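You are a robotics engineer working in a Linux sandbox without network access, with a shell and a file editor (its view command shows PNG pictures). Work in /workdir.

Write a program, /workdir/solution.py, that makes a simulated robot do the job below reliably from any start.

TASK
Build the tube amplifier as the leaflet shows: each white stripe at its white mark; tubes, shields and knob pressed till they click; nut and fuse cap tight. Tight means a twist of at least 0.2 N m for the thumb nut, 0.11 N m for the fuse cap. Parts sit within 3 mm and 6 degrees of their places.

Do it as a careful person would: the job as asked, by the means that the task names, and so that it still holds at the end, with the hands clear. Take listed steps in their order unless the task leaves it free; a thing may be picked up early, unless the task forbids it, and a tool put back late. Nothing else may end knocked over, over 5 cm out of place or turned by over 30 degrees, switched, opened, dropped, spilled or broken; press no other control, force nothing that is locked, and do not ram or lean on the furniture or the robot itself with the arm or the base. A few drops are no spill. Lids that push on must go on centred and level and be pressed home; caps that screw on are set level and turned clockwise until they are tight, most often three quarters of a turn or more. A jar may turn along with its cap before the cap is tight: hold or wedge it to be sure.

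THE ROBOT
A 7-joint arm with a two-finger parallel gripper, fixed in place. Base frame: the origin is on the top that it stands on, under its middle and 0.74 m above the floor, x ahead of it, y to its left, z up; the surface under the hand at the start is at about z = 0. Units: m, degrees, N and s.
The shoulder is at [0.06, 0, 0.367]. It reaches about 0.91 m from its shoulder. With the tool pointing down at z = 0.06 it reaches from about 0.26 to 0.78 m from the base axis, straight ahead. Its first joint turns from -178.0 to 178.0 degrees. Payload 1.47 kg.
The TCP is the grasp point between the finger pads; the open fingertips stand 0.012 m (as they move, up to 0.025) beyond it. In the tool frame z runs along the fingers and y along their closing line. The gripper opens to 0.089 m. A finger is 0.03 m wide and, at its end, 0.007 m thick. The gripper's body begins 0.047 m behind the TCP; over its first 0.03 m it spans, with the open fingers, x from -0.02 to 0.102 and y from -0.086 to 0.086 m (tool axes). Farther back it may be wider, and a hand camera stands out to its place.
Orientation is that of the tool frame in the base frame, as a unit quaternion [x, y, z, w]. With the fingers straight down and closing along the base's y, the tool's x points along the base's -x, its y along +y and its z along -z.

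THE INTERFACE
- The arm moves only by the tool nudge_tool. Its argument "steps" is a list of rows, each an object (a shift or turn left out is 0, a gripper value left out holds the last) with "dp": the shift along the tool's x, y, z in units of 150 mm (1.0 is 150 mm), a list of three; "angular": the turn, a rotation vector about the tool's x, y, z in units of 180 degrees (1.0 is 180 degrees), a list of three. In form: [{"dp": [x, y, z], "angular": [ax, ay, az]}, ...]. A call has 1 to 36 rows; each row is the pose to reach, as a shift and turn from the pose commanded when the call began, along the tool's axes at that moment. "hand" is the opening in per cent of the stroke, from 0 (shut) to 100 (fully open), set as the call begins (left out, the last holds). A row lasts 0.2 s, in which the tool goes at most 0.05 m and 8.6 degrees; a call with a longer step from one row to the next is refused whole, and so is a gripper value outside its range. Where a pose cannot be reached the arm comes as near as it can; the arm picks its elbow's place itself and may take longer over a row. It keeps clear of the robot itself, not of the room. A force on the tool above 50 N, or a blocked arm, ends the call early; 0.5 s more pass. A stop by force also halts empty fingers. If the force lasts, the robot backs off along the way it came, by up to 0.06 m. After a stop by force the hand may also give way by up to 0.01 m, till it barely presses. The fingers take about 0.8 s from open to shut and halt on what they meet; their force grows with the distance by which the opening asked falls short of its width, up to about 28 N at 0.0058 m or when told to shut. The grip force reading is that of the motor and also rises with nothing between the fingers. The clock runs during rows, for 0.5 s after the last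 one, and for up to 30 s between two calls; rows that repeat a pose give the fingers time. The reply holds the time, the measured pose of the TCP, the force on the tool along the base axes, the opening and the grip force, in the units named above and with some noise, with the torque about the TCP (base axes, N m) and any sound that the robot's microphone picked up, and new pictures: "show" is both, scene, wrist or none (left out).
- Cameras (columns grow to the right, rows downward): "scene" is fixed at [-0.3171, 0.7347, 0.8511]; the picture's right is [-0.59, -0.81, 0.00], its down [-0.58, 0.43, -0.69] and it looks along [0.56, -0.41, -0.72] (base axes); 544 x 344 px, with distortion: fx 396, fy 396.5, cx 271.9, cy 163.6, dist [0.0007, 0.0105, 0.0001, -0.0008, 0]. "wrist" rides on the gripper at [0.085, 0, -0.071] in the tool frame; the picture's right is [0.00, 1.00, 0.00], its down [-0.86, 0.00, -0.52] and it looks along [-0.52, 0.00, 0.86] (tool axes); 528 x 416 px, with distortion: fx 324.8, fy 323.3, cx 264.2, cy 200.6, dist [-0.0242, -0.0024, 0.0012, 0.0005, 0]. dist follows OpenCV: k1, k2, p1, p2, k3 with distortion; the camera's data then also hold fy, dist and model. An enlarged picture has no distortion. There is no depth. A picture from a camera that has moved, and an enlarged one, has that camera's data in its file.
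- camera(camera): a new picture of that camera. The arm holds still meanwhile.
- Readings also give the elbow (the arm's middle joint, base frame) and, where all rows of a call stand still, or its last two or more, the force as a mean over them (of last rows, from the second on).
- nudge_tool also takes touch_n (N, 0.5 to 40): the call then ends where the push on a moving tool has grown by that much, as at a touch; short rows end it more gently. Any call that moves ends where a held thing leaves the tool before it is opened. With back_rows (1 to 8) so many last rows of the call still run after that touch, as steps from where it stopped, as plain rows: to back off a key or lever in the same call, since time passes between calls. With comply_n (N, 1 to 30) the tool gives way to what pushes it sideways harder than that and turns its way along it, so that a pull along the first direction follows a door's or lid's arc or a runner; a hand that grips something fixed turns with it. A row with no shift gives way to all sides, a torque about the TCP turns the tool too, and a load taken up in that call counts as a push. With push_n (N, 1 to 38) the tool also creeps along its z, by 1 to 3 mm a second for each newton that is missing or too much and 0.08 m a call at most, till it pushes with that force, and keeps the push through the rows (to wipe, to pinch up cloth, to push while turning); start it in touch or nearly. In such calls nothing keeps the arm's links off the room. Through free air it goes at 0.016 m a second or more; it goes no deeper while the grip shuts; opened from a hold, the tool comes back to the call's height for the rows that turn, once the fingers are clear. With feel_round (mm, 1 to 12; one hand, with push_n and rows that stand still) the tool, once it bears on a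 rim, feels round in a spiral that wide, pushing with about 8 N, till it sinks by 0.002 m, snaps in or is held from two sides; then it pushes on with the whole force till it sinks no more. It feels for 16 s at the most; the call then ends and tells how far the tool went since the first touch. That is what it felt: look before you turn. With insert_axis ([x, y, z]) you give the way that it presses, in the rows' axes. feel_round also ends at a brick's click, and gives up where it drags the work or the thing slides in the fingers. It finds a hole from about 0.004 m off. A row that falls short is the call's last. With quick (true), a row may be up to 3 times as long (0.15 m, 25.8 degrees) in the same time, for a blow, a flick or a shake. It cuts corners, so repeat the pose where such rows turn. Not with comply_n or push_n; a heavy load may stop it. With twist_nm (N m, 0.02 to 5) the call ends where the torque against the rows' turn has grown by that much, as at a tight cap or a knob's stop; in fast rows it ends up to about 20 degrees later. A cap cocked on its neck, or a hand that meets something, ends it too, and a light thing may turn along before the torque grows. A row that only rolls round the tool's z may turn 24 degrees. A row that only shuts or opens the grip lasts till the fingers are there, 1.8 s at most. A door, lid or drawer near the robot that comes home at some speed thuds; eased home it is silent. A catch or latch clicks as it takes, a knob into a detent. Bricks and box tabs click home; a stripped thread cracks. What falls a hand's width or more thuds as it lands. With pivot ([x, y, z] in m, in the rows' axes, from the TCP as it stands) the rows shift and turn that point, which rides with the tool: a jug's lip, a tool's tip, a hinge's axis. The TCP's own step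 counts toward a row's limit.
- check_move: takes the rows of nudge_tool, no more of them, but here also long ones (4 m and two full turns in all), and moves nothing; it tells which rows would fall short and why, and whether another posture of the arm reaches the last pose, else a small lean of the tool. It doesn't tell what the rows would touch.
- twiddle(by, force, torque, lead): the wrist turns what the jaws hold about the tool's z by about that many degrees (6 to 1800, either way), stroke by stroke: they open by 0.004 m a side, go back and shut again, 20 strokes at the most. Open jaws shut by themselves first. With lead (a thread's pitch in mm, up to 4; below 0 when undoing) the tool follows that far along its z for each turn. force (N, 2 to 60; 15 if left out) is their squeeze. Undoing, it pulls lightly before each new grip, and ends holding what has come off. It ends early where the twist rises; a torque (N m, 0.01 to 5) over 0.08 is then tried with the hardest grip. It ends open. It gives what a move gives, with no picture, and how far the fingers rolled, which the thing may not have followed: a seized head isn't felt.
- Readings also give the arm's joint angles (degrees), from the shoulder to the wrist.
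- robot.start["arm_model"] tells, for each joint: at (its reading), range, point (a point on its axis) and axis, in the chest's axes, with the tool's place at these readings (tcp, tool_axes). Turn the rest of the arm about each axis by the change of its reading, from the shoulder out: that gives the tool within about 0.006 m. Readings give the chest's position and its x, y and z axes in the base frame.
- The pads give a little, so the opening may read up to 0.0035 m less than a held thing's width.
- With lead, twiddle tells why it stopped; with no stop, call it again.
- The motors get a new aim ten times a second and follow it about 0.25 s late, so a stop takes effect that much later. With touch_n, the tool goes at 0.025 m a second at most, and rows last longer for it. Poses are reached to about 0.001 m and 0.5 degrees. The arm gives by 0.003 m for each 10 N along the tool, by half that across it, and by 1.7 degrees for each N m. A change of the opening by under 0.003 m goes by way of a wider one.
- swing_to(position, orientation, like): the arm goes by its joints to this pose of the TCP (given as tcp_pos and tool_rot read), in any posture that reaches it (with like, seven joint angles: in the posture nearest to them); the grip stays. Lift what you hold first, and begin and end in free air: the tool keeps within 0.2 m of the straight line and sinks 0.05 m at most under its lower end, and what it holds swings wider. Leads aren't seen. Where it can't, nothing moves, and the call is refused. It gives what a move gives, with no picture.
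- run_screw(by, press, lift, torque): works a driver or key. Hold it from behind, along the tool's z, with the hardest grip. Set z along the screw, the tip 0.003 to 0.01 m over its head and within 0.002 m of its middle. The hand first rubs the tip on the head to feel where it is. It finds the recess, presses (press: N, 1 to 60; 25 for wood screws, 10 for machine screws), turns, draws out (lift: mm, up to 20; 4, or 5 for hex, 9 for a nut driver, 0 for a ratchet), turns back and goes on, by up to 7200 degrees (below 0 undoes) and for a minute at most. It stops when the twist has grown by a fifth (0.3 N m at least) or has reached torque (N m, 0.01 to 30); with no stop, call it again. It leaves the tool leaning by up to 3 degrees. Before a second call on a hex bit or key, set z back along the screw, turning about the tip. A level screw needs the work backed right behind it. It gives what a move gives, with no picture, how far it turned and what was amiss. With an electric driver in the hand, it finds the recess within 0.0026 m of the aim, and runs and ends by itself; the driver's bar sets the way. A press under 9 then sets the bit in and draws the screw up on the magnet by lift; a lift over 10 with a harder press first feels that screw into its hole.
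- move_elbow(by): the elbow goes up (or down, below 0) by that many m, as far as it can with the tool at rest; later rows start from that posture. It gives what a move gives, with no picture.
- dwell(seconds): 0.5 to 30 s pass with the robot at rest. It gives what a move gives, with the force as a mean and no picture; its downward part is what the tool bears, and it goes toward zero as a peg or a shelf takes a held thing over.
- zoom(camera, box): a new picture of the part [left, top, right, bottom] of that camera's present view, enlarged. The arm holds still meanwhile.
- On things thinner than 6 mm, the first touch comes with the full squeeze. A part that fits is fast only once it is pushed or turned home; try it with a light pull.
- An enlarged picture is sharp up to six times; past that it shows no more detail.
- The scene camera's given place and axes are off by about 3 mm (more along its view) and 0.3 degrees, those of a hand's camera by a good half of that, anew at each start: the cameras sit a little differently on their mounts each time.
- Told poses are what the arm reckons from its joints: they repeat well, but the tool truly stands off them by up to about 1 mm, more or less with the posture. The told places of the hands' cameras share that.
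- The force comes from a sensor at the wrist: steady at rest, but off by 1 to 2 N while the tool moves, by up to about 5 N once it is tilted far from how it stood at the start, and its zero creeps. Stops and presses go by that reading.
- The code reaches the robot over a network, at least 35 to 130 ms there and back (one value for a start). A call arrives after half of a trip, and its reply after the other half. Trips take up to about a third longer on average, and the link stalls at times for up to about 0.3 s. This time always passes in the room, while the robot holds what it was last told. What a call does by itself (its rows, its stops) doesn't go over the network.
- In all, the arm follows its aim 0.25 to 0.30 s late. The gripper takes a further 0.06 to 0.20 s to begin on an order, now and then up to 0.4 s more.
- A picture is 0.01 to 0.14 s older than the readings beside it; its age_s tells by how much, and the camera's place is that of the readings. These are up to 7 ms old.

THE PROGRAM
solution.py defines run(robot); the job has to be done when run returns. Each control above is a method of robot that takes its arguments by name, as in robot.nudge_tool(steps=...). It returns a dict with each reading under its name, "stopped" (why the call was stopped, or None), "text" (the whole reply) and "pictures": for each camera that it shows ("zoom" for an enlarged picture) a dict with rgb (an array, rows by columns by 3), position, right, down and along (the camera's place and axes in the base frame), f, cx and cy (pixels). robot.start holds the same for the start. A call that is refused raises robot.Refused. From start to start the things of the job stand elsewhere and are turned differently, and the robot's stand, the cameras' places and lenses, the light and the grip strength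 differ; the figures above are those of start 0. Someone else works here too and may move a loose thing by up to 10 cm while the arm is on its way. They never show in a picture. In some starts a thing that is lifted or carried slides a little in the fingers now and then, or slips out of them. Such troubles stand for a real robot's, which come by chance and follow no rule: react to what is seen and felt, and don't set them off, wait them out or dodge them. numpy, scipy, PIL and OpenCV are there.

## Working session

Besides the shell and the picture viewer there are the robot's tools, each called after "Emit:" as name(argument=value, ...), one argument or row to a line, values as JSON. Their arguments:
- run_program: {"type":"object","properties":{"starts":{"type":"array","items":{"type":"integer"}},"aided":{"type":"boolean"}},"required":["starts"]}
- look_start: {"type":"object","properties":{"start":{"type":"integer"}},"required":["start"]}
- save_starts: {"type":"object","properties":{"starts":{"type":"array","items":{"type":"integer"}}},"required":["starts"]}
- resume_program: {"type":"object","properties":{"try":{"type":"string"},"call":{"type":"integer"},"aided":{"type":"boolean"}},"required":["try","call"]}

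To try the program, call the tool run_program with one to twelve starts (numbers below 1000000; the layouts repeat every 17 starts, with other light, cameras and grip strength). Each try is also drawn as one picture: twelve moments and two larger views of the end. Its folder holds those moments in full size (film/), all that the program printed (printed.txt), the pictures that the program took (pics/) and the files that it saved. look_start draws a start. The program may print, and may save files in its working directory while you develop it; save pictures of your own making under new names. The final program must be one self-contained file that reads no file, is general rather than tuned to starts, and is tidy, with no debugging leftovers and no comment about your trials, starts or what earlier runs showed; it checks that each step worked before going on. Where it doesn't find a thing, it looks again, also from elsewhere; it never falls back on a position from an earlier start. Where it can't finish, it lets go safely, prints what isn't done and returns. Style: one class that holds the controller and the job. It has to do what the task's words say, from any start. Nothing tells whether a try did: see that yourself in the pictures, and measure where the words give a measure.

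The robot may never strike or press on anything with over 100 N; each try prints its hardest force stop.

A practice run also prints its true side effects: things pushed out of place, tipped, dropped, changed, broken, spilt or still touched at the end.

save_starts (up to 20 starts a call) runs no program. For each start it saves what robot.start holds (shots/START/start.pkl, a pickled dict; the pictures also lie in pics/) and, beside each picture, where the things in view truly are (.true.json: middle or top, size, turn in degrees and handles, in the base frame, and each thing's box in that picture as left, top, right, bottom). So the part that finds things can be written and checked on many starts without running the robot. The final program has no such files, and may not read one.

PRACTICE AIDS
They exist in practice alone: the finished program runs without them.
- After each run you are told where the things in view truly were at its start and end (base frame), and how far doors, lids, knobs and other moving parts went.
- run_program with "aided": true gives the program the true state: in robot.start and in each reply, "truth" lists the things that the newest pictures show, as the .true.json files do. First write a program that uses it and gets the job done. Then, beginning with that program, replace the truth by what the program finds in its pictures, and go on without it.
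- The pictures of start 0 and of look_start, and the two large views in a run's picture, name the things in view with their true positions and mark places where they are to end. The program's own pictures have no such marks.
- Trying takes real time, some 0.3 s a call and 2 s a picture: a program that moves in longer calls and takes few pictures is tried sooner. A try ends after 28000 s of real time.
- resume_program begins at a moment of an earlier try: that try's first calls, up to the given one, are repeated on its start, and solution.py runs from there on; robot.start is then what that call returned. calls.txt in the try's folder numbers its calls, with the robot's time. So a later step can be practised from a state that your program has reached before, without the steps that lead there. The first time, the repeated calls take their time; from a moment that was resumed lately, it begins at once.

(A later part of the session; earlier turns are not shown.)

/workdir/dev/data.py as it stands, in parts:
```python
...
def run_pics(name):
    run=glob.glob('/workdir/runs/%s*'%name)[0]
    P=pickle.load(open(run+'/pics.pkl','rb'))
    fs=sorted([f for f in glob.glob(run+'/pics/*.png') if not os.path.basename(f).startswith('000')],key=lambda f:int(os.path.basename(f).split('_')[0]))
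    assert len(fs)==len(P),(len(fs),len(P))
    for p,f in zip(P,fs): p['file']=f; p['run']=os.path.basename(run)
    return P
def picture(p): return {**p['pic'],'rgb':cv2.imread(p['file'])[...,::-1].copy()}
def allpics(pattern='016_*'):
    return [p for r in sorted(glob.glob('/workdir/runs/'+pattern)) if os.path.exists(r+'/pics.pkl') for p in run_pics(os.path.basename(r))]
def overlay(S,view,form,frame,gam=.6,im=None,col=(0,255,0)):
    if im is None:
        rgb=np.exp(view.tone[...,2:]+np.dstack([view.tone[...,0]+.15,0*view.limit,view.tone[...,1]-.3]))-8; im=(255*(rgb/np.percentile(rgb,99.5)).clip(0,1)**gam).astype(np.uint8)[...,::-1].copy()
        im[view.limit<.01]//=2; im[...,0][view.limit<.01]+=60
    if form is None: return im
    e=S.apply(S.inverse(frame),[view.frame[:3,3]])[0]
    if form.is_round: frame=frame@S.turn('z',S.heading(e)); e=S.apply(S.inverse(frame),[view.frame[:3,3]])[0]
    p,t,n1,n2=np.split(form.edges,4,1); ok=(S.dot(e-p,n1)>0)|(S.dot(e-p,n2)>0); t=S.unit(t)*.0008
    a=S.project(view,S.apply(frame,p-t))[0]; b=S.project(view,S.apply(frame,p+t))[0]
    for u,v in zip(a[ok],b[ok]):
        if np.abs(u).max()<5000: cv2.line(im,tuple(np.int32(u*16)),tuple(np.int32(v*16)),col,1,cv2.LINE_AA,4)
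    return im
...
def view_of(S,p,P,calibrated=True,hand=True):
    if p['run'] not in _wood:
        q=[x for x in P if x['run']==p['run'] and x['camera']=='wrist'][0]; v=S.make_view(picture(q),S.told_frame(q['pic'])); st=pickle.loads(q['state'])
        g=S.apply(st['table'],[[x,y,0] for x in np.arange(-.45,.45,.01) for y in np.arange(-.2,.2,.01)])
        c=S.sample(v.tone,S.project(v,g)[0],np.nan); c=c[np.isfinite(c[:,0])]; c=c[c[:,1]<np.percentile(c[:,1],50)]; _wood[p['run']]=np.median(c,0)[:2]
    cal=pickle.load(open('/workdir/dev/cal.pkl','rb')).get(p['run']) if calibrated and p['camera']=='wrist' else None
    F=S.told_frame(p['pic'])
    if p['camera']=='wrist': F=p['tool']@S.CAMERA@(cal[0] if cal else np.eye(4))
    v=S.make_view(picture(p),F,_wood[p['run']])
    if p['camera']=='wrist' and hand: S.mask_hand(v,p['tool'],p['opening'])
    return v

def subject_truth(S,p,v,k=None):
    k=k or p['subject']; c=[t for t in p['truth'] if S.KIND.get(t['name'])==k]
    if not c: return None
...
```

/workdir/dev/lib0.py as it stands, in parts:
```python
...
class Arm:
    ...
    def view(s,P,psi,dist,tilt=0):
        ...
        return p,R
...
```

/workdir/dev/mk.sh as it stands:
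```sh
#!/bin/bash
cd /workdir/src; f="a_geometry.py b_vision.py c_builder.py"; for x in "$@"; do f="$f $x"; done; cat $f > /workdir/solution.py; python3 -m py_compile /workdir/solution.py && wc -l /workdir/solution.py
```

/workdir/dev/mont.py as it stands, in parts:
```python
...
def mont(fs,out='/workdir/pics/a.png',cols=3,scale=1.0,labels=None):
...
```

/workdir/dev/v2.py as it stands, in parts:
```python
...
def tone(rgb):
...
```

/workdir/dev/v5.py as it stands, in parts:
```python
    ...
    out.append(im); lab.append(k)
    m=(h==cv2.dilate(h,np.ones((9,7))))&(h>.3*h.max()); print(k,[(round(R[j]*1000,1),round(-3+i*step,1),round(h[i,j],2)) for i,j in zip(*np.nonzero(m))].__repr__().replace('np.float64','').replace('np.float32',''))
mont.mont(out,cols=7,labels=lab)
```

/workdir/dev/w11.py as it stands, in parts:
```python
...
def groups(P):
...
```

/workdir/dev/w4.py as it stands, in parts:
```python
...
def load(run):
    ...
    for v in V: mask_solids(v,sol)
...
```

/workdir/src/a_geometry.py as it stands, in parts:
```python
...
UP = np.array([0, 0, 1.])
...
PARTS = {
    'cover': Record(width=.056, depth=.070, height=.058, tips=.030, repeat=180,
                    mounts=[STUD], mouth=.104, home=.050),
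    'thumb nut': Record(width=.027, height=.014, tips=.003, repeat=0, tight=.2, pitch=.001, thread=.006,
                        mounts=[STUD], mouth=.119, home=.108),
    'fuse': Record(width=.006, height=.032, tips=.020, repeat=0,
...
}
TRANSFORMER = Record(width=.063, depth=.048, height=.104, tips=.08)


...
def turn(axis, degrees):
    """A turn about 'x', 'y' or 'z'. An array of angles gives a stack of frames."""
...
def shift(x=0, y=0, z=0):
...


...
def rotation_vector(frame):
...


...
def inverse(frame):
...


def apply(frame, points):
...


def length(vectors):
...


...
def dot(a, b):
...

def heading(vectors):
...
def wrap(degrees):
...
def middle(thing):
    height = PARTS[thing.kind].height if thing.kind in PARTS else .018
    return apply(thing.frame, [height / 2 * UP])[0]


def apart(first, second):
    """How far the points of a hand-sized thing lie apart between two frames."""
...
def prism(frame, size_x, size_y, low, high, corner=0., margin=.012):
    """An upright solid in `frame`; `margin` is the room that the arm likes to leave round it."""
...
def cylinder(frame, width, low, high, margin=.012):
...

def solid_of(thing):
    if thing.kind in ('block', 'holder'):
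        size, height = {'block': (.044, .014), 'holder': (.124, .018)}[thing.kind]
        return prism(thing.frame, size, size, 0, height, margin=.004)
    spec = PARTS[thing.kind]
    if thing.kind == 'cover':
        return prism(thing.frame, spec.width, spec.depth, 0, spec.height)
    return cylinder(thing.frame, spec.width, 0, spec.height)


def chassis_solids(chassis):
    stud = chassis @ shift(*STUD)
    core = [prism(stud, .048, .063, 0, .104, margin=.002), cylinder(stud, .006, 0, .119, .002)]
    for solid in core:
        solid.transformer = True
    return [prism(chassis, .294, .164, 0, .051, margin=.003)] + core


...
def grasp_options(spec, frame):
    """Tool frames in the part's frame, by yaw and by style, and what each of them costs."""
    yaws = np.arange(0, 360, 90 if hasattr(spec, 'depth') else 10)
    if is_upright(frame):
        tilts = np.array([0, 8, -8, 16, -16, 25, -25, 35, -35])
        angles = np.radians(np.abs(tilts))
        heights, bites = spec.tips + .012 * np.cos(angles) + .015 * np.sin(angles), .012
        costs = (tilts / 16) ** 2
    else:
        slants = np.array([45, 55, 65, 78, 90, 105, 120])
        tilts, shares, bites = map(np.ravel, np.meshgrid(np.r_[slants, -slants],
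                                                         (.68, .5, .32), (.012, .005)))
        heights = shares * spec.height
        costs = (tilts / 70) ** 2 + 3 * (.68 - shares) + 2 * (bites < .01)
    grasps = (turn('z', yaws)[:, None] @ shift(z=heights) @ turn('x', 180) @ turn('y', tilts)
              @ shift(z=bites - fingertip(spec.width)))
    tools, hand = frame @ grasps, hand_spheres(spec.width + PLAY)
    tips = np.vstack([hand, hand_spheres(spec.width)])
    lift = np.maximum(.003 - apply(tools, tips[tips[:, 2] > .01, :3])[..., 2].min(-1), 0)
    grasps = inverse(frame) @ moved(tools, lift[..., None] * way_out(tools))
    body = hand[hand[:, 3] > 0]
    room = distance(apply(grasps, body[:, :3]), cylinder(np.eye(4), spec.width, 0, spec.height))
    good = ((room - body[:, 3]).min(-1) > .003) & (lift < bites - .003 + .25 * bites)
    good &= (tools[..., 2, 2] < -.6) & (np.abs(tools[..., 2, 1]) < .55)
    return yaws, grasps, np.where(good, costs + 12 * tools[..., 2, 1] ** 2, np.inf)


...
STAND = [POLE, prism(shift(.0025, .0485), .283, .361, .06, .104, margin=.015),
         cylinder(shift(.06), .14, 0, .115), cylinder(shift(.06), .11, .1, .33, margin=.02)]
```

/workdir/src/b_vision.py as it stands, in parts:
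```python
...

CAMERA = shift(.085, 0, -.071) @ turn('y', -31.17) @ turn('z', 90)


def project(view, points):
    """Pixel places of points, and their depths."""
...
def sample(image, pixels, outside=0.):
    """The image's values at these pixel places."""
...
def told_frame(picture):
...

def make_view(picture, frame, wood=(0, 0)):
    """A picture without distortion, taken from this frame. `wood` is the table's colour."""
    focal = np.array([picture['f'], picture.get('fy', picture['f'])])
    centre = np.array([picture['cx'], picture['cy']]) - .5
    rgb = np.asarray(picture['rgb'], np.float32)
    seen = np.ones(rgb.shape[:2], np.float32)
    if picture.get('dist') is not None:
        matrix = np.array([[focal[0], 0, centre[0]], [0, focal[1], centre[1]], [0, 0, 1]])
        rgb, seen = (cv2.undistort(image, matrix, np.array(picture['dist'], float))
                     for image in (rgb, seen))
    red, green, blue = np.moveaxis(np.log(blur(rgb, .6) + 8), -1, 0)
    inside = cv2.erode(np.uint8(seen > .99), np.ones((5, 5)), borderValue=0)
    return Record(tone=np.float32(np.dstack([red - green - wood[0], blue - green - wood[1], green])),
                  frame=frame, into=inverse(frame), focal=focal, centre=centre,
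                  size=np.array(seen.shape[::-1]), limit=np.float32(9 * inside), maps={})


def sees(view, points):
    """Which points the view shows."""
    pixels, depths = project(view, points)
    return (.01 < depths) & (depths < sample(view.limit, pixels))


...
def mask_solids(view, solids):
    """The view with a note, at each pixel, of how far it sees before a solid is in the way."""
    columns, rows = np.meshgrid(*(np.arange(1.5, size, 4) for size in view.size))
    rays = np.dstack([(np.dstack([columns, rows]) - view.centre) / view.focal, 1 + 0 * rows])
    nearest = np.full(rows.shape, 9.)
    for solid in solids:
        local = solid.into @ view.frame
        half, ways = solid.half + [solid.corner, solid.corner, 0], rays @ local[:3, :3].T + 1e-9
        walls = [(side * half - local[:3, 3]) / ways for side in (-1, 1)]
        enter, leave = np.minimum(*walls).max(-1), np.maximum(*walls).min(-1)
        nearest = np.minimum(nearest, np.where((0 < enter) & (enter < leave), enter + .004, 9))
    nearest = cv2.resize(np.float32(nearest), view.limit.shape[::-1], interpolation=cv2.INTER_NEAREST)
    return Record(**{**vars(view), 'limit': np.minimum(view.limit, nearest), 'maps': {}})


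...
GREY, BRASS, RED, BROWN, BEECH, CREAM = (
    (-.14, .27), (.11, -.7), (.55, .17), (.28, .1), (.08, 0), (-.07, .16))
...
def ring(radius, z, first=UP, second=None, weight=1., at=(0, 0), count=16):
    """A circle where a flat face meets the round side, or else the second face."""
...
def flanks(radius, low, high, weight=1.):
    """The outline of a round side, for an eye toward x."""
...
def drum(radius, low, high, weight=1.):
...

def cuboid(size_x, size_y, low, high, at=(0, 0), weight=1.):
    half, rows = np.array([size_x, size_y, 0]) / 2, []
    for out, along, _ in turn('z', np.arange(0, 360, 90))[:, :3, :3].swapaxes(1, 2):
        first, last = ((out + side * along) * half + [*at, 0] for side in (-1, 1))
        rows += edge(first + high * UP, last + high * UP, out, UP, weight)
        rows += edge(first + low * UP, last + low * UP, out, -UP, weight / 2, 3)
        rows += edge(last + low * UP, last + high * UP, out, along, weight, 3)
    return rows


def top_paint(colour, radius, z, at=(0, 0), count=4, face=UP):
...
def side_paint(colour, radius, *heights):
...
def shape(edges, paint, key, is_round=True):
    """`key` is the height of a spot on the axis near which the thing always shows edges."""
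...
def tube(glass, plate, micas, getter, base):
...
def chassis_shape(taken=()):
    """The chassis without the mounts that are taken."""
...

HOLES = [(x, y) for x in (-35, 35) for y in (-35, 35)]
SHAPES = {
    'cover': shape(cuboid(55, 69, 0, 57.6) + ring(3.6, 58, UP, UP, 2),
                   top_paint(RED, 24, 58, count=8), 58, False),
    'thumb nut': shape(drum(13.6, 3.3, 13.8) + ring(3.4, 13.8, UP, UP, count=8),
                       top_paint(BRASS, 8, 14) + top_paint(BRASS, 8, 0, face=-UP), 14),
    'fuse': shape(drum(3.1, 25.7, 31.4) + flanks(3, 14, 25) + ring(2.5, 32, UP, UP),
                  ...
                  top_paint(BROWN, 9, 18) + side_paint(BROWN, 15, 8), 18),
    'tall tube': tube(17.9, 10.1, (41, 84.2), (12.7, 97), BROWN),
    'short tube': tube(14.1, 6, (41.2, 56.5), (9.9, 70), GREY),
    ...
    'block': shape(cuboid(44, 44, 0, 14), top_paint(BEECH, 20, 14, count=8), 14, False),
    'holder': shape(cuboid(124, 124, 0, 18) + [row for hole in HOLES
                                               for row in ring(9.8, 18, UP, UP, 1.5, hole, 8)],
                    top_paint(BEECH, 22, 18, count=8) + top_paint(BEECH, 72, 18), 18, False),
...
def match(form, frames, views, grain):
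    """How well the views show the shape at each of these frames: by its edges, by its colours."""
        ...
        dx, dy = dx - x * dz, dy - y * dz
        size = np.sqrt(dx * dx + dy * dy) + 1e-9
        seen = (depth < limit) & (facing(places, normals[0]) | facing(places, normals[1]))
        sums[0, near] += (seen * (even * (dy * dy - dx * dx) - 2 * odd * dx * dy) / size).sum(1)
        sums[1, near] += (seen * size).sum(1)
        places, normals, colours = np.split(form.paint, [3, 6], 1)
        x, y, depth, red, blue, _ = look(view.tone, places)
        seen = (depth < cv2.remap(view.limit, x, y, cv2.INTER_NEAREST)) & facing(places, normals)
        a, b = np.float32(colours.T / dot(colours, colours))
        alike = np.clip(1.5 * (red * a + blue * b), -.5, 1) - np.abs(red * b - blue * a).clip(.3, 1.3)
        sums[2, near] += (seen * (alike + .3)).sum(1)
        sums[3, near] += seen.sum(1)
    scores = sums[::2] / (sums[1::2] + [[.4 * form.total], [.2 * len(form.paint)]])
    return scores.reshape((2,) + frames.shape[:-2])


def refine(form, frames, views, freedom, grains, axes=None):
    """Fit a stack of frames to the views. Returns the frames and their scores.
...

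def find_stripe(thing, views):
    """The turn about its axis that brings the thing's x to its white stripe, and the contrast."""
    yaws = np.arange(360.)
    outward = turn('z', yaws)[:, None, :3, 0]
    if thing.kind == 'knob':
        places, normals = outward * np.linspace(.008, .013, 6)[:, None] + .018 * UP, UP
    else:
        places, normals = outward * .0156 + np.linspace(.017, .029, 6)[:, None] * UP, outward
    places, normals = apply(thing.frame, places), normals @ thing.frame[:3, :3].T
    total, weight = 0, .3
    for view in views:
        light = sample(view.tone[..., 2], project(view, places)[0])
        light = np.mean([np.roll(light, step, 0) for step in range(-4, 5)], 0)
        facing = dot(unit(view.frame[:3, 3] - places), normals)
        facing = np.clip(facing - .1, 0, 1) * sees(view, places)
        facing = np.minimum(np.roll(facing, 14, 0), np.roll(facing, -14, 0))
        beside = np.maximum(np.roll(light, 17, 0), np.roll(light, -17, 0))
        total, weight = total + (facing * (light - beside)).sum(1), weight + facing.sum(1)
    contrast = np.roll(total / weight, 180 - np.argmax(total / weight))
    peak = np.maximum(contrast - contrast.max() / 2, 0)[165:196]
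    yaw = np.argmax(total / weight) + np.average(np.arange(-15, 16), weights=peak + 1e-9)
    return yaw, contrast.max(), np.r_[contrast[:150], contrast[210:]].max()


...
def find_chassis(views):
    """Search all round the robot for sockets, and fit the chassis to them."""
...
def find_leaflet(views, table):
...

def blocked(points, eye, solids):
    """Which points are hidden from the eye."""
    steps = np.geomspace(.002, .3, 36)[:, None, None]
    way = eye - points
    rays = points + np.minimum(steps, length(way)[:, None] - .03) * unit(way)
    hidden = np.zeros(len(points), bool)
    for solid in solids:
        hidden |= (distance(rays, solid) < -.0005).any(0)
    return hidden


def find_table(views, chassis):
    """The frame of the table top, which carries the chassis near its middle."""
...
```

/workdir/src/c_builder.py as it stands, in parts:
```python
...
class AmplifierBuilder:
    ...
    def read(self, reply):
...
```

View /workdir/pics/a.png

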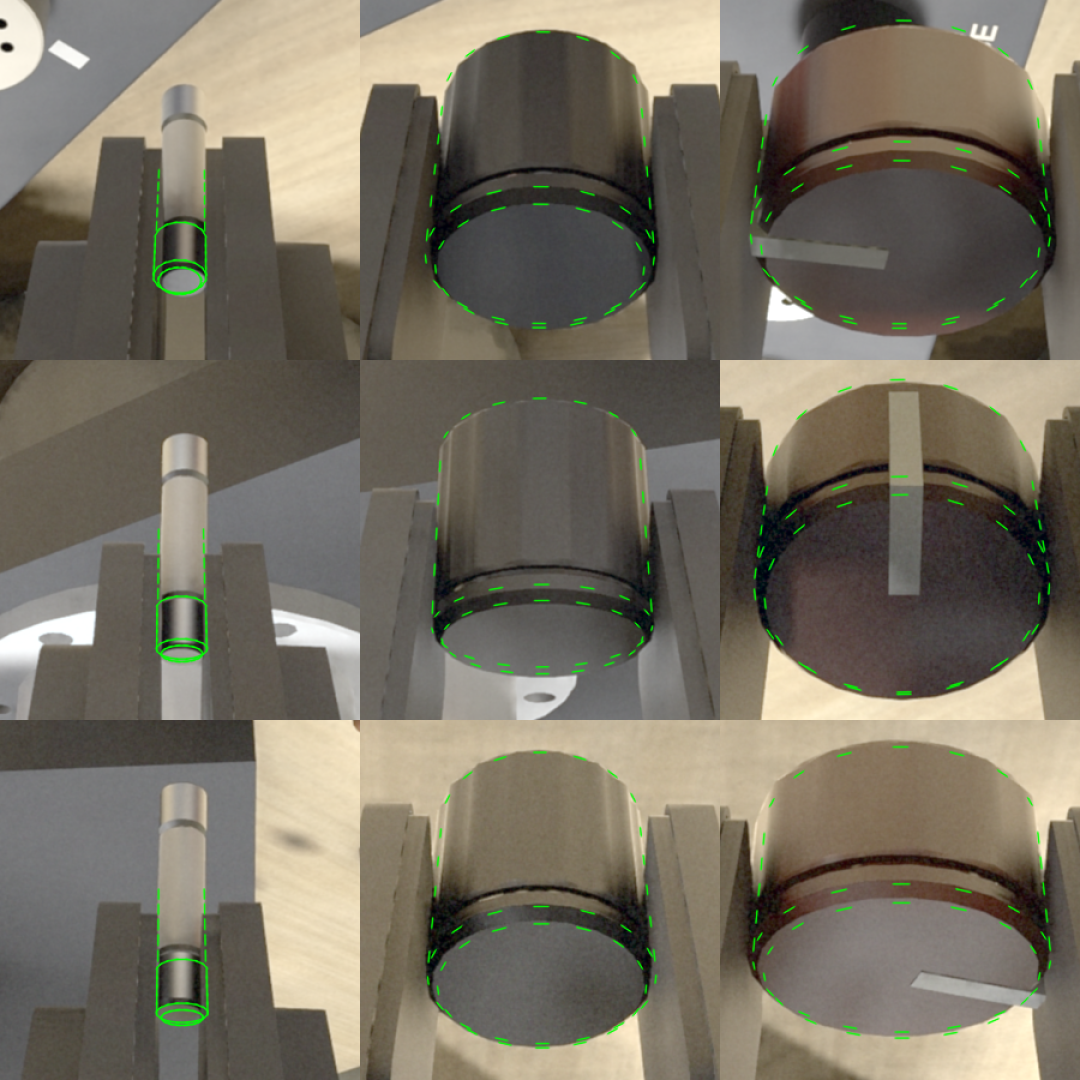

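```bash
cd /workdir && cat > dev/w18.py <<'E'
import sys; sys.path[:0]=['/workdir','/workdir/dev']
from data import *; import mont; from solution import *; import solution as S
sys.argv=[sys.argv[0],'zzz']+sys.argv[1:]
from w11 import groups
np.set_printoptions(precision=2,suppress=True,linewidth=200)
M={'knob':(lambda r,lo,g,t,rt,top:flanks(r,lo,g)+ring(r,lo,-UP)+ring(r,g,weight=.7)+ring(r-.3,t,weight=.5)+ring(rt,top,UP,UP,.7),[15.4,.3,15.3,16.7,14.2,18]),
 'fuse cap':(lambda r,lo,g,t,rt,top:flanks(r,lo,g)+ring(r,lo,-UP)+ring(r,g,weight=.7)+ring(r-.3,t,weight=.5)+ring(rt,top,UP,UP,.7),[12.7,0,22,23.7,11.5,25]),
 'thumb nut':(lambda r,lo,top,ri:drum(r,lo,top)+ring(ri,top,UP,UP,count=8),[13.6,3.3,13.8,3.4]),
 'fuse':(lambda r,a,b,c,d,e:drum(r,a,b)+drum(r,c,d)+flanks(r-.2,b,c)+ring(r-.6,e,UP,UP),[3.1,.3,6.3,25.7,31.4,32])}
for k in sys.argv[2:]:
    f,x=M[k]; x=np.array(x,float); mk=lambda x:shape(f(*x),top_paint(GREY,2,4),1000*SHAPES[k].key)
    P=[p for p in allpics('019*')+allpics('020*') if p['subject']==k or 'inspect' not in p['who']]
    I=[]
    for run,part,V in groups(P):
        if k=='fuse': V=[mask_solids(v,[prism(part.frame,.044,.044,0,.013)]) for v in V]
        I.append([0,part.frame,V,None])
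    P=allpics('016*'); seen=set()
    for p in P:
        if 'check_grip' in p['who'] and p['held']==k and p['run'] not in seen:
            seen.add(p['run']); I.append([1,p['tool']@p['grip'],[view_of(S,p,P,hand=False)],p['tool']])
    for it in range(3):
        for e in I:
            F0=e[1] if len(e)==4 else e[4]
            F,sc=refine(mk(x),F0[None],e[2],[.0006,.0006,0,0,0,0],(.0007,.0004,.0003)); e[4:]=[F[0],sc[0,0]]
            for v in e[2]: v.maps={}
        obj=lambda x:np.mean([np.mean([match(mk(x),e[4][None],e[2],.0003)[0,0] for e in I if e[0]==h]) for h in(0,1)])
        for j in range(len(x)):
            vals=x[j]+np.arange(-.6,.61,.2); s=[obj(np.r_[x[:j],v,x[j+1:]]) for v in vals]; x[j]=vals[int(np.argmax(s))]
        print(k,x,max(s))
    print([ (e[0],round(e[5],2)) for e in I if e[0]], np.mean([e[5] for e in I if not e[0]]))
    del I
E
export OMP_NUM_THREADS=1; (python3 dev/w18.py knob fuse > /tmp/a 2>&1 & python3 dev/w18.py 'fuse cap' 'thumb nut' >/tmp/b 2>&1; wait); cat /tmp/a /tmp/b | sed 's/np.float64//g'
```

```text
knob [15.6  0.3 15.7 16.9 14.4 18.2] 0.43684597423854177
knob [15.8  0.5 15.7 17.1 14.4 18.2] 0.4545731353205201
knob [15.8  0.5 15.7 16.9 14.4 18.2] 0.45722474476352115
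[(1, (0.43)), (1, (0.46)), (1, (0.43)), (1, (0.35)), (1, (0.44)), (1, (0.45))] 0.510272154374155
fuse [ 3.1  0.3  6.3 25.1 31.6 32. ] 0.42022012908201967
fuse [ 3.1  0.1  6.3 24.7 31.6 32. ] 0.42269473155601367
fuse [ 3.1  0.1  6.9 24.5 31.6 32. ] 0.4250478951987555
[(1, (0.21)), (1, (0.31)), (1, (0.25)), (1, (0.29)), (1, (0.23)), (1, (0.25))] 0.408747262851586
fuse cap [12.9  0.2 22.4 23.7 11.7 25. ] 0.44599623935172183
fuse cap [12.9  0.2 22.4 23.7 11.7 25. ] 0.45020146208712164
fuse cap [12.9  0.2 22.4 23.7 11.7 25. ] 0.4501349731440649
[(1, (0.49)), (1, (0.31)), (1, (0.34)), (1, (0.39)), (1, (0.49)), (1, (0.45))] 0.5641059752896265
thumb nut [13.6  3.5 13.8  3.4] 0.5922798489721363
thumb nut [13.6  3.5 13.8  3.4] 0.5933009735141059
thumb nut [13.6  3.5 13.8  3.4] 0.5932524829532289
[(1, (0.55)), (1, (0.57)), (1, (0.53)), (1, (0.49)), (1, (0.56)), (1, (0.59))] 0.6332675260555602
```

```bash
cd /workdir && python3 - <<'E'
import re
p='src/b_vision.py'; s=open(p).read()
old=s[s.index("    'thumb nut': shape(drum(13.6"):s.index("    'tall tube': tube(")]
new='''    'thumb nut': shape(drum(13.6, 3.5, 13.8) + ring(3.4, 13.8, UP, UP, count=8),
                       top_paint(BRASS, 8, 14) + top_paint(BRASS, 8, 0, face=-UP), 14),
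    'fuse': shape(drum(3.1, .3, 6.8) + flanks(2.9, 7, 25) + drum(3.1, 24.9, 31.6),
                  top_paint(GREY, 0, 32, count=1) + side_paint(GREY, 2, 10, 20), 30),
    'fuse cap': shape(button(12.9, 25), top_paint(GREY, 7, 25) + side_paint(GREY, 12, 12), 25),
    'knob': shape(button(15.7, 18.2), top_paint(BROWN, 9, 18) + side_paint(BROWN, 15, 8), 18),
'''
s=s.replace(old,new)
s=s.replace('''def cuboid(''','''def button(radius, height):
    """A drum with a groove under its bevelled top."""
    return (ring(radius, .3, -UP) + flanks(radius, .3, height - 2.6)
            + ring(radius, height - 2.6, weight=.7) + ring(radius - .3, height - 1.3, weight=.5)
            + ring(radius - 1.3, height, UP, UP, .7))


def cuboid(''',1)
s=s.replace('''def find_stripe(''','''def find_grip(kind, tool, grip, view):
    """How a part sits between the pads, as it may have slid from `grip`, and its edge score."""
    ticks = np.linspace(-.008, .008, 33)
    x, z, pitch = map(np.ravel, np.meshgrid(ticks, ticks, np.linspace(-8, 8, 11)))
    grips = shift(x, 0, z) @ turn('y', pitch) @ grip
    edges, _ = match(SHAPES[kind], tool @ grips, [view], .0005)
    best = np.argmax(edges - 10 * np.hypot(x, z) - .00035 * np.abs(pitch) / PARTS[kind].height)
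    return grips[best], edges[best]


def find_stripe(''',1)
open(p,'w').write(s)
E
dev/mk.sh y_aided.py
cat > dev/w19.py <<'E'
import sys; sys.path[:0]=['/workdir','/workdir/dev']
from data import *; import mont; from solution import *; import solution as S, collections,time
np.set_printoptions(precision=1,suppress=True,linewidth=200)
P=allpics('016*'); R=collections.defaultdict(list); rnd=np.random.default_rng(0)
for p in P:
    if 'check_grip' in p['who']:
        v=view_of(S,p,P,hand=False); k=p['held']; t=subject_truth(S,p,v,k); mid=[PARTS[k].height/2*UP]
        if t is None: continue
        tr=apply(inverse(p['tool']),[t['centre']])[0]
        G,e=find_grip(k,p['tool'],p['grip'],v); t0=time.time()
        D=shift(.002*rnd.normal(),0,.003*rnd.normal())@turn('y',2*rnd.normal())
        H,f=find_grip(k,p['tool'],D@p['grip'],v)
        pit=lambda G:np.degrees(rotation_vector(G@inverse(p['grip']))[1])
        R[k].append('%.2f %s %2.0f|%s %2.0f%s'%(e,(apply(G,mid)[0]-tr)[::2]*1000,pit(G),(apply(H,mid)[0]-tr)[::2]*1000,pit(H),'*'*int(length(tr-apply(p['grip'],mid)[0])/.002)))
for k in R: print(k); [print('  ',*['%-42s'%l for l in R[k][i:i+3]]) for i in range(0,min(12,len(R[k])),3)]
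print(time.time()-t0)
E
python3 dev/w19.py
```

```text
1468 /workdir/solution.py
cover
   0.42 [ 0.6 -0.2]  0|[ 0.8 -0.6] -0         0.53 [-0.2  0. ] -0|[-0.8  0.1]  1         0.44 [ 0.1 -0.6]  0|[ 0.9 -0.7] -0        
   0.44 [0.1 0.4] -0|[0.1 0.4]  1             0.45 [ 0.1 -0.4] -0|[ 0.6 -0.5] -1*        0.40 [ 0.3 -0.1] -0|[ 1.9 -1.2]  1*       
   0.42 [ 1.1 -0.3] -0|[ 1.  -0.5] -0         0.46 [ 0.9 -0.7] -0|[ 0.8 -0.6] -0        
thumb nut
   0.57 [-0.2 -0.7] -0|[ 0.3 -0.8]  1         0.60 [ 0.2 -1.4] -0|[ 0.1 -0.9]  2         0.58 [-0.   0.5]  0|[ 1.4 -1.2]  2        
   0.51 [-0.2 -0.6]  0|[-2.1  1.4] -2         0.49 [-0.1  0. ] -0|[-1.5  1.2] -3         0.53 [ 0.3 -0.2] -0|[-1.4  1.6] -2        
   0.64 [-0.  -0.1] -0|[ 0.4 -0.5]  0        
fuse
   0.30 [ 0.4 -0.8]  0|[ 0.2 -0.5]  0         0.33 [-0.8 -0.5]  0|[ 1.3 -3.6] -0         0.33 [0.6 0.1]  0|[0.2 0.6]  0            
   0.36 [ 0.2 -0.9]  0|[ 0.5 -1.2]  1         0.36 [0.4 0.6]  0|[-0.6  1.8]  2           0.39 [0.3 0.8]  2|[ 2.5 -2.4]  1          
fuse cap
   0.44 [-0.2 -0.1]  0|[ 0.3 -0.5]  0         0.34 [ 0.2 -1.1] -0|[ 0.1 -0.8]  1         0.36 [ 1. -0.]  0|[ 0.9 -0.3] -2          
   0.40 [ 0.5 -1.5] -0|[ 0.8 -2.1] -2         0.44 [ 1.4 -0.4]  0|[ 1.2 -0.2] -1         0.40 [-0.6  0.9]  0|[0.2 0.1]  2          
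   0.45 [0.4 0.5]  0|[ 1.1 -0. ] -0           0.40 [ 0.7 -0.1] -0|[0.2 0.2] -0           0.41 [-0.3  0. ]  0|[ 0.4 -0.4]  0        
   0.40 [0.3 0.1] -0|[ 0.8 -0.7] -1           0.40 [-0.1 -0.3] -0|[ 0.6 -1. ] -1         0.41 [ 0.7 -0.2]  0|[ 1.3 -1.1] -1        
knob
   0.41 [ 1.  -0.5]  0|[-0.   0.3] -2         0.45 [ 0.5 -1. ]  0|[ 0.7 -1.6]  4         0.46 [ 1.  -0.2]  0|[ 1.4 -0.8]  1        
   0.45 [ 0.4 -0.2] -0|[ 0.5 -0.2]  1         0.42 [-0.1 -0.4]  0|[ 0.1 -0.7]  1         0.42 [ 0.  -1.1]  0|[ 0.5 -1.7] -1        
   0.42 [-1. -1.] -0|[ 0.3 -2.6]  3           0.41 [ 0.1 -0.4]  0|[-0.6  0.1] -1         0.41 [-0.1 -0.5] -0|[ 0.5 -1. ]  1        
   0.41 [-0.3 -0.6]  0|[-0.3 -1. ]  1         0.50 [ 0.2 -1.3]  0|[ 1.  -2.2]  4         0.42 [-0.4 -1.1] -0|[ 0.6 -1.6]  2        
tall tube
   0.29 [ 4.2 -0.5]  5|[ 2.6 -1. ]  3         0.34 [ 1.3 -2. ] -0|[ 1.5 -2.4] -0         0.36 [ 1.  -1.9]  0|[ 0.8 -1.7]  0        
   0.40 [-0.9 -1.8]  0|[-0.6 -1.4] -1**       0.36 [ 0.5 -1.1]  0|[ 0.4 -1.2]  0         0.36 [ 0.8 -1.4]  0|[ 0.9 -1.2]  1        
   0.35 [ 1.1 -1.5]  0|[ 0.8 -1.2]  1         0.37 [ 1.  -0.4]  0|[ 1.2 -0.4] -0         0.08 [-1.5 -1.5]  0|[-1.2 -1.8] -1        
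   0.33 [ 2.  -5.1]  3|[-0.4 -1.5]  3         0.39 [ 0.6 -0.8] -2|[ 1.3 -1.3] -2         0.31 [ 6.4 -2.3]  6|[ 6.3 -2.9]  6        
short tube
   0.26 [-0.4 -0.5]  0|[ 0.4 -1.4] -1         0.34 [-0.2  0. ]  0|[ 0.4 -1. ] -1         0.34 [ 0.1 -0.8] -0|[-0.1 -0.5]  0        
   0.34 [ 0.3 -0.7] -0|[-0.2 -0.4]  1         0.33 [0.9 0.3]  0|[ 1.6 -0.9] -1           0.36 [ 1.3 -0.1]  0|[1.1 0.1]  0          
   0.31 [-0.2 -0.4] -0|[-0.4 -0.1]  0         0.28 [-0.2 -0.2]  0|[ 0.6 -1.4] -2         0.32 [ 1.1 -0.3] -0|[ 0.8 -0.1] -1        
   0.38 [ 1.  -0.2] -2|[0.6 0.3] -1           0.34 [0.6 0.3]  0|[0.8 0.5]  1             0.34 [-0.1 -0.3] -0|[ 0.5 -0.7]  0        
shield
   0.52 [ 0.1 -0.4] -0|[ 0.1 -0.4]  0         0.49 [ 0.5 -0.4] -0|[-0.2 -0.1] -0         0.57 [-0.5 -0.7] -0|[-0.2 -0.4]  0        
   0.51 [ 0.6 -0.5] -0|[ 0.6 -0.2]  0         0.57 [ 0.4 -0.6] -0|[ 0.7 -0.9] -0         0.49 [0.4 0. ]  0|[ 0.7 -0.4]  0          
   0.35 [ 0.2 -0.2]  0|[-2.2  0.8] -1         0.54 [-0.4 -0.3] -0|[-0.3 -0.3]  0         0.46 [-0.  -0.5]  0|[ 0.3 -0.9] -0        
   0.57 [ 0.3 -0.5] -0|[ 0.4 -0.7] -0         0.38 [ 1.1 -1.1] -0|[ 0.9 -1. ] -1         0.48 [0.6 0.8]  2|[0.2 1.2]  2            
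0.04610085487365723
```

```bash
cd /workdir && cat > dev/w20.py <<'E'
import sys; sys.path[:0]=['/workdir','/workdir/dev']
from data import *; import mont; from solution import *; import solution as S, collections,time
np.set_printoptions(precision=1,suppress=True,linewidth=200)
P=allpics('016*'); R=collections.defaultdict(list); rnd=np.random.default_rng(0); out=[];labs=[]
for p in P:
    if sys.argv[1] in p['who']:
        v=view_of(S,p,P); st=pickle.loads(p['state']); C=st['chassis']; k=p['held'] or p['subject']
        sol=STAND+[solid_of(t) for t in st['fitted']]+chassis_solids(C)[1:2]
        if p['held']: sol.append(solid_of(Record(kind=k,frame=p['tool']@p['grip'])))
        v=mask_solids(v,sol)
        taken=[apply(inverse(C),[t.frame[:3,3]])[0,:2] for t in st['fitted']]
        form=chassis_shape([min([m for s in PARTS.values() for m in s.mounts],key=lambda m:length(m-t)) for t in taken])
        m=apply(inverse(C),[(p['tool']@p['grip'])[:3,3]])[0]*[1,1,0]; r=[]
        for j in range(2):
            F,sc=refine(form,(C@shift(*rnd.normal(size=2)*.002)@turn('z',rnd.normal()))[None],[v],[.002,.002,0,0,0,1],(.002,.001,.0005)); r.append(F[0])
        F=F[0]; e=(apply(F,[m])-apply(C,[m]))[0]@C[:3,:3]*1000
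        vis=(sees(v,apply(F,form.edges[:,:3]))*length(form.edges[:,3:6])).sum()/form.total
        R[p['run'][-2:]].append('%-6s %.2f v%.1f %s %4.1f d%.1f'%(k.replace('fuse c','c')[:6],sc[0,0],vis,e[:2],heading((inverse(C)@F)[:3,0]),1000*length(apply(r[0],[m])-apply(r[1],[m]))[0]))
        if sc[0,0]<.3 and len(out)<6: out.append(overlay(S,v,form,F)); labs.append(k)
for k in R: print(k); [print('  ',*['%-42s'%l for l in R[k][i:i+4]]) for i in range(0,min(16,len(R[k])),4)]
if out: mont.mont(out,cols=3,scale=.8,labels=labs)
E
python3 dev/w20.py check_chassis
```

```text
32
   cover  0.61 v0.6 [-0.9  0.2] -0.0 d0.0     thumb  0.38 v0.3 [-0.9  0.6] -0.1 d0.0     fuse   0.67 v0.8 [-0.5  1.2] -0.2 d0.0     cap    0.62 v0.6 [-0.1  1.1] -0.1 d0.0    
   knob   0.35 v0.5 [-0.  -0.5] -0.3 d0.0     tall t 0.51 v0.6 [-0.1 -0.1] -0.2 d0.0     short  0.50 v0.5 [-0.7  0.1] -0.2 d0.0     short  0.00 v0.4 [-0.4  2.1]  1.5 d2.6    
   shield 0.44 v0.3 [-0.6  0.9] -0.4 d0.0     shield 0.55 v0.4 [0.3 0.3] -0.1 d0.0      
37
   cover  0.61 v0.7 [-2.1  1.5]  0.6 d0.0     thumb  0.61 v0.7 [-1.7  1. ]  0.5 d0.0     fuse   0.40 v0.3 [-0.8  0.2]  0.5 d0.0     cap    0.26 v0.2 [-0.7  0.7]  0.6 d0.0    
   tall t 0.58 v0.7 [-0.9  0.5] -0.1 d0.0     tall t 0.49 v0.5 [-0.1  0.9] -0.2 d0.0     short  0.49 v0.5 [-0.8  1.3] -0.0 d0.0     short  0.41 v0.4 [-0.3  1. ]  0.2 d0.0    
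   shield 0.32 v0.2 [-0.7  1.1]  0.1 d0.1     shield 0.44 v0.4 [-0.8  0.4]  0.2 d0.0    
38
   cover  0.58 v0.7 [-0.5  0.4]  0.1 d0.0     thumb  0.52 v0.5 [-1.3  1.3]  0.3 d0.0     fuse   0.41 v0.3 [-1.1  0.2]  0.1 d0.0     cap    0.29 v0.2 [-1.8  0.2] -0.1 d0.0    
   tall t 0.58 v0.6 [-1.3 -0.1]  0.4 d0.0     tall t 0.63 v0.7 [-0.7 -0.1] -0.1 d0.0     short  0.39 v0.3 [-1.3 -0.3]  0.1 d0.0     short  0.44 v0.5 [-1.2  0.8]  0.1 d0.0    
   shield 0.34 v0.3 [-0.5 -1.7]  1.1 d0.0     shield 0.49 v0.5 [-1.1  0.9]  0.2 d0.0    
39
   cover  0.60 v0.6 [-1.3  1. ]  0.4 d0.0     thumb  0.37 v0.3 [-2.1  1.7]  0.7 d0.0     fuse   0.41 v0.3 [-0.1  1.2]  0.4 d0.0     cap    0.37 v0.3 [-0.   1.1]  0.2 d0.0    
   knob   0.00 v0.1 [-3.2 -0.2]  0.9 d4.0     tall t 0.57 v0.7 [ 0.7 -0.5] -0.5 d0.0     tall t 0.56 v0.5 [ 2.2 -0.2] -0.8 d0.0     short  0.49 v0.6 [0.5 0.7] -0.5 d0.0      
   short  0.43 v0.5 [0.7 1.1] -0.4 d0.0       shield 0.16 v0.3 [ -1.4 -10.7] -0.7 d12.2  shield 0.42 v0.4 [-0.6  1.5] -0.2 d0.0    
43
   cover  0.61 v0.7 [-0.9  0.7]  0.2 d0.0     cover  0.61 v0.7 [-1.4  0.6]  0.2 d0.0     thumb  0.65 v0.8 [-1.6  0.8]  0.0 d0.0     fuse   0.31 v0.2 [-1.4  1.7]  0.6 d0.0    
   knob   0.50 v0.5 [-0.3  2.2]  0.3 d0.0     tall t 0.57 v0.6 [-0.8  0.9]  0.3 d0.1     short  0.44 v0.4 [-0.6  1.4]  0.2 d0.1     short  0.45 v0.5 [0.3 0.2]  0.4 d0.0      
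   shield 0.28 v0.2 [-1.1  1.1]  0.2 d0.0     shield 0.29 v0.2 [-1.2 -0.1]  0.3 d0.0    
47
   cover  0.62 v0.7 [-1.3  1.7]  0.4 d0.0     thumb  0.64 v0.8 [-1.1  1.3]  0.5 d0.0     fuse   0.42 v0.3 [-0.6  2.3]  0.7 d0.0     cap    0.38 v0.3 [-0.6  2.2]  0.6 d0.0    
   tall t 0.59 v0.7 [-0.9  0.9] -0.3 d0.0     tall t 0.50 v0.5 [-0.9  1.1] -0.0 d0.0     short  0.39 v0.3 [-2.2  1.2] -0.4 d0.0     short  0.44 v0.4 [-0.2  2.2] -0.1 d0.0    
   shield 0.25 v0.2 [ 0.3 -0.7]  1.2 d2.3     shield 0.33 v0.3 [-1.3  1.2]  0.2 d0.1    
```

```bash
cd /workdir && cp -r src dev/x/src_v1 && python3 - <<'E'
p='src/a_geometry.py'; s=open(p).read()
s=s.replace('''TRANSFORMER = Record(width=.063, depth=.048, height=.104, tips=.08)
''','''# holes: where the parts of these kinds stand; floor: the height of their feet there.
RACKS = {
    'holder': Record(width=.124, depth=.124, height=.018, kinds=('tall tube', 'short tube'),
                     holes=[(x, y) for x in (-.035, .035) for y in (-.035, .035)], floor=.005),
    'block': Record(width=.044, depth=.044, height=.014, kinds=('fuse',), holes=[(0, 0)], floor=0),
}
THINGS = {**RACKS, **PARTS}
TRANSFORMER = Record(width=.047, depth=.061, height=.104, tips=.08)
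''')
s=s.replace('''    height = PARTS[thing.kind].height if thing.kind in PARTS else .018
    return apply(thing.frame, [height / 2 * UP])[0]
''','''    return apply(thing.frame, [THINGS[thing.kind].height / 2 * UP])[0]
''')
old=s[s.index("def solid_of(thing):"):s.index("def chassis_solids")]
s=s.replace(old,'''def solid_of(thing):
    spec = THINGS[thing.kind]
    if hasattr(spec, 'depth'):
        return prism(thing.frame, spec.width, spec.depth, 0, spec.height,
                     margin=.004 if thing.kind in RACKS else .012)
    return cylinder(thing.frame, spec.width, 0, spec.height)


''')
s=s.replace('''    yaws = np.arange(0, 360, 90 if hasattr(spec, 'depth') else 10)''','''    yaws = np.array([90, 270]) if hasattr(spec, 'depth') else np.arange(0, 360, 10)''')
open(p,'w').write(s)

p='src/b_vision.py'; s=open(p).read()
s=s.replace('''CAMERA = shift(.085, 0, -.071) @ turn('y', -31.17) @ turn('z', 90)


''','')
s=s.replace('''def make_view(picture, frame, wood=(0, 0)):
    """A picture without distortion, taken from this frame. `wood` is the table's colour."""''','''def make_view(picture, frame, wood):
    """A picture without distortion, taken from this frame. `wood` is the table's colour."""''')
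s=s.replace('''    return Record(tone=np.float32(np.dstack([red - green - wood[0], blue - green - wood[1], green])),
''','''    return Record(tone=np.float32(np.dstack([red - green, blue - green, green])), wood=wood,
''')
s=s.replace('''def sees(view''','''def changed(record, **fields):
    return Record(**{**vars(record), **fields})


def sees(view''',1)
s=s.replace('''    return Record(**{**vars(view), 'limit': np.minimum(view.limit, nearest), 'maps': {}})''','''    return changed(view, limit=np.minimum(view.limit, nearest), maps={})''')
s=s.replace('''        a, b = np.float32(colours.T / dot(colours, colours))
''','''        red, blue = red - view.wood[0], blue - view.wood[1]
        a, b = np.float32(colours.T / dot(colours, colours))
''')
s=s.replace('''HOLES = [(x, y) for x in (-35, 35) for y in (-35, 35)]
''','')
s=s.replace('''[row for hole in HOLES
                                               for row in ring(9.8, 18, UP, UP, 1.5, hole, 8)],''','''[row for x, y in RACKS['holder'].holes for row in
                                               ring(9.8, 18, UP, UP, 1.5, (1e3 * x, 1e3 * y), 8)],''')
s=s.replace('''    return yaw, contrast.max(), np.r_[contrast[:150], contrast[210:]].max()''','''    return wrap(yaw), contrast.max()''')
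s=s.replace('''def blocked(''','''def wood_colour(view, table):
    """The colour that the camera gives to the table top."""
    ticks = np.arange(-.45, .45, .01)
    places = apply(table, [(x, y / 2, 0) for x in ticks for y in ticks])
    colours = sample(view.tone, project(view, places[sees(view, places)])[0])[:, :2]
    return np.median(colours[colours[:, 1] <= np.median(colours[:, 1])], 0)


def blocked(''',1)
open(p,'w').write(s)

p='dev/data.py'; s=open(p).read()
s=s.replace("v=S.make_view(picture(q),S.told_frame(q['pic']));","v=S.make_view(picture(q),S.told_frame(q['pic']),(0,0));")
s=s.replace("F=p['tool']@S.CAMERA@(cal[0] if cal else np.eye(4))","F=p['tool']@(p['mount'] if 'mount' in p else S.shift(.085,0,-.071)@S.turn('y',-31.17)@S.turn('z',90)@(cal[0] if cal else np.eye(4)))")
s=s.replace("rgb=np.exp(view.tone[...,2:]+np.dstack([view.tone[...,0]+.15,0*view.limit,view.tone[...,1]-.3]))-8","rgb=np.exp(view.tone[...,2:]+np.dstack([view.tone[...,0],0*view.limit,view.tone[...,1]]))-8")
open(p,'w').write(s)
E
dev/mk.sh y_aided.py
cat > dev/w21.py <<'E'
import sys; sys.path[:0]=['/workdir','/workdir/dev']
from data import *; from solution import *; import solution as S, time, cam
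np.set_printoptions(precision=3,suppress=True,linewidth=200)
for run in sorted(os.path.basename(r) for r in glob.glob('runs/0[12][90]_*')):
    if run[:3]=='010': continue
    P=run_pics(run); st=pickle.loads(P[4]['state']); w,s1=P[:2]; j=json.load(open('runs/%s/pics/000_scene.json'%run)); j['rgb']=cv2.imread('runs/%s/pics/000_scene.png'%run)[...,::-1]
    V=[make_view(j,told_frame(j),(0,0))]+[make_view(picture(p),told_frame(p['pic']),(0,0)) for p in (w,s1)]
    wd=wood_colour(V[1],st['table']); V=[changed(v,wood=np.array([.17,-.36])) for v in V]
    t0=time.time(); C,sc=find_chassis(V[:1]); T=find_table(V,C); L,sl=find_leaflet(V[1:],T); d=inverse(st['table'])@T
    print(run[-2:],'wood',wd,wood_colour(V[0],T),'chassis %.2f %.0f'%(sc,1000*apart(C,st['chassis'])),'table',d[:2,3],'%.1f'%heading(d[:3,0]),'leaflet %.2f %.0f'%(sl,1000*apart(L,st['leaflet'])),'%.1fs'%(time.time()-t0))
E
python3 dev/w21.py
```

```text
1481 /workdir/solution.py
68 wood [ 0.225 -0.401] [ 0.208 -0.4  ] chassis 0.46 3 table [-0.003 -0.002] 0.6 leaflet 0.80 7 1.4s
69 wood [ 0.245 -0.416] [ 0.232 -0.367] chassis 0.83 4 table [ 0.    -0.004] -1.4 leaflet 0.68 2 1.3s
70 wood [ 0.153 -0.334] [ 0.193 -0.366] chassis 0.73 5 table [ 0.004 -0.005] 0.2 leaflet 0.80 4 1.3s
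71 wood [ 0.205 -0.37 ] [ 0.231 -0.386] chassis 0.73 2 table [-0.002 -0.004] 0.1 leaflet 0.84 6 1.3s
72 wood [ 0.169 -0.339] [ 0.198 -0.374] chassis 0.79 7 table [ 0.    -0.002] -0.1 leaflet 0.83 5 1.4s
73 wood [ 0.177 -0.337] [ 0.177 -0.333] chassis 0.77 9 table [-0.004 -0.006] 0.2 leaflet 0.69 14 1.4s
74 wood [ 0.231 -0.408] [ 0.229 -0.409] chassis 0.69 14 table [-0.001 -0.003] -0.0 leaflet 0.86 11 1.3s
75 wood [ 0.193 -0.367] [ 0.213 -0.381] chassis 0.75 8 table [ 0.001 -0.003] 0.4 leaflet 0.83 10 1.4s
76 wood [ 0.167 -0.373] [ 0.209 -0.398] chassis 0.72 0 table [0.006 0.   ] -0.9 leaflet 0.80 5 1.4s
77 wood [ 0.206 -0.359] [ 0.178 -0.36 ] chassis 0.71 7 table [ 0.001 -0.003] -0.8 leaflet 0.67 17 1.4s
78 wood [ 0.23  -0.375] [ 0.211 -0.367] chassis 0.76 5 table [ 0.001 -0.005] -0.4 leaflet 0.73 3 1.3s
79 wood [ 0.187 -0.335] [ 0.164 -0.313] chassis 0.73 6 table [-0.001 -0.006] -0.0 leaflet 0.72 3 1.4s
80 wood [ 0.218 -0.397] [ 0.21  -0.392] chassis 0.72 2 table [-0.001 -0.004] -0.0 leaflet 0.81 5 1.3s
81 wood [ 0.199 -0.371] [ 0.261 -0.445] chassis 0.74 2 table [-0.    -0.002] -0.2 leaflet 0.73 9 1.4s
82 wood [ 0.203 -0.389] [ 0.223 -0.424] chassis 0.51 8 table [ 0.002 -0.002] -0.5 leaflet 0.77 14 1.3s
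83 wood [ 0.144 -0.317] [ 0.154 -0.321] chassis 0.77 5 table [-0.006 -0.002] 0.0 leaflet 0.68 16 1.4s
84 wood [ 0.255 -0.4  ] [ 0.207 -0.376] chassis 0.75 7 table [-0.001 -0.001] -0.4 leaflet 0.64 7 1.4s
```

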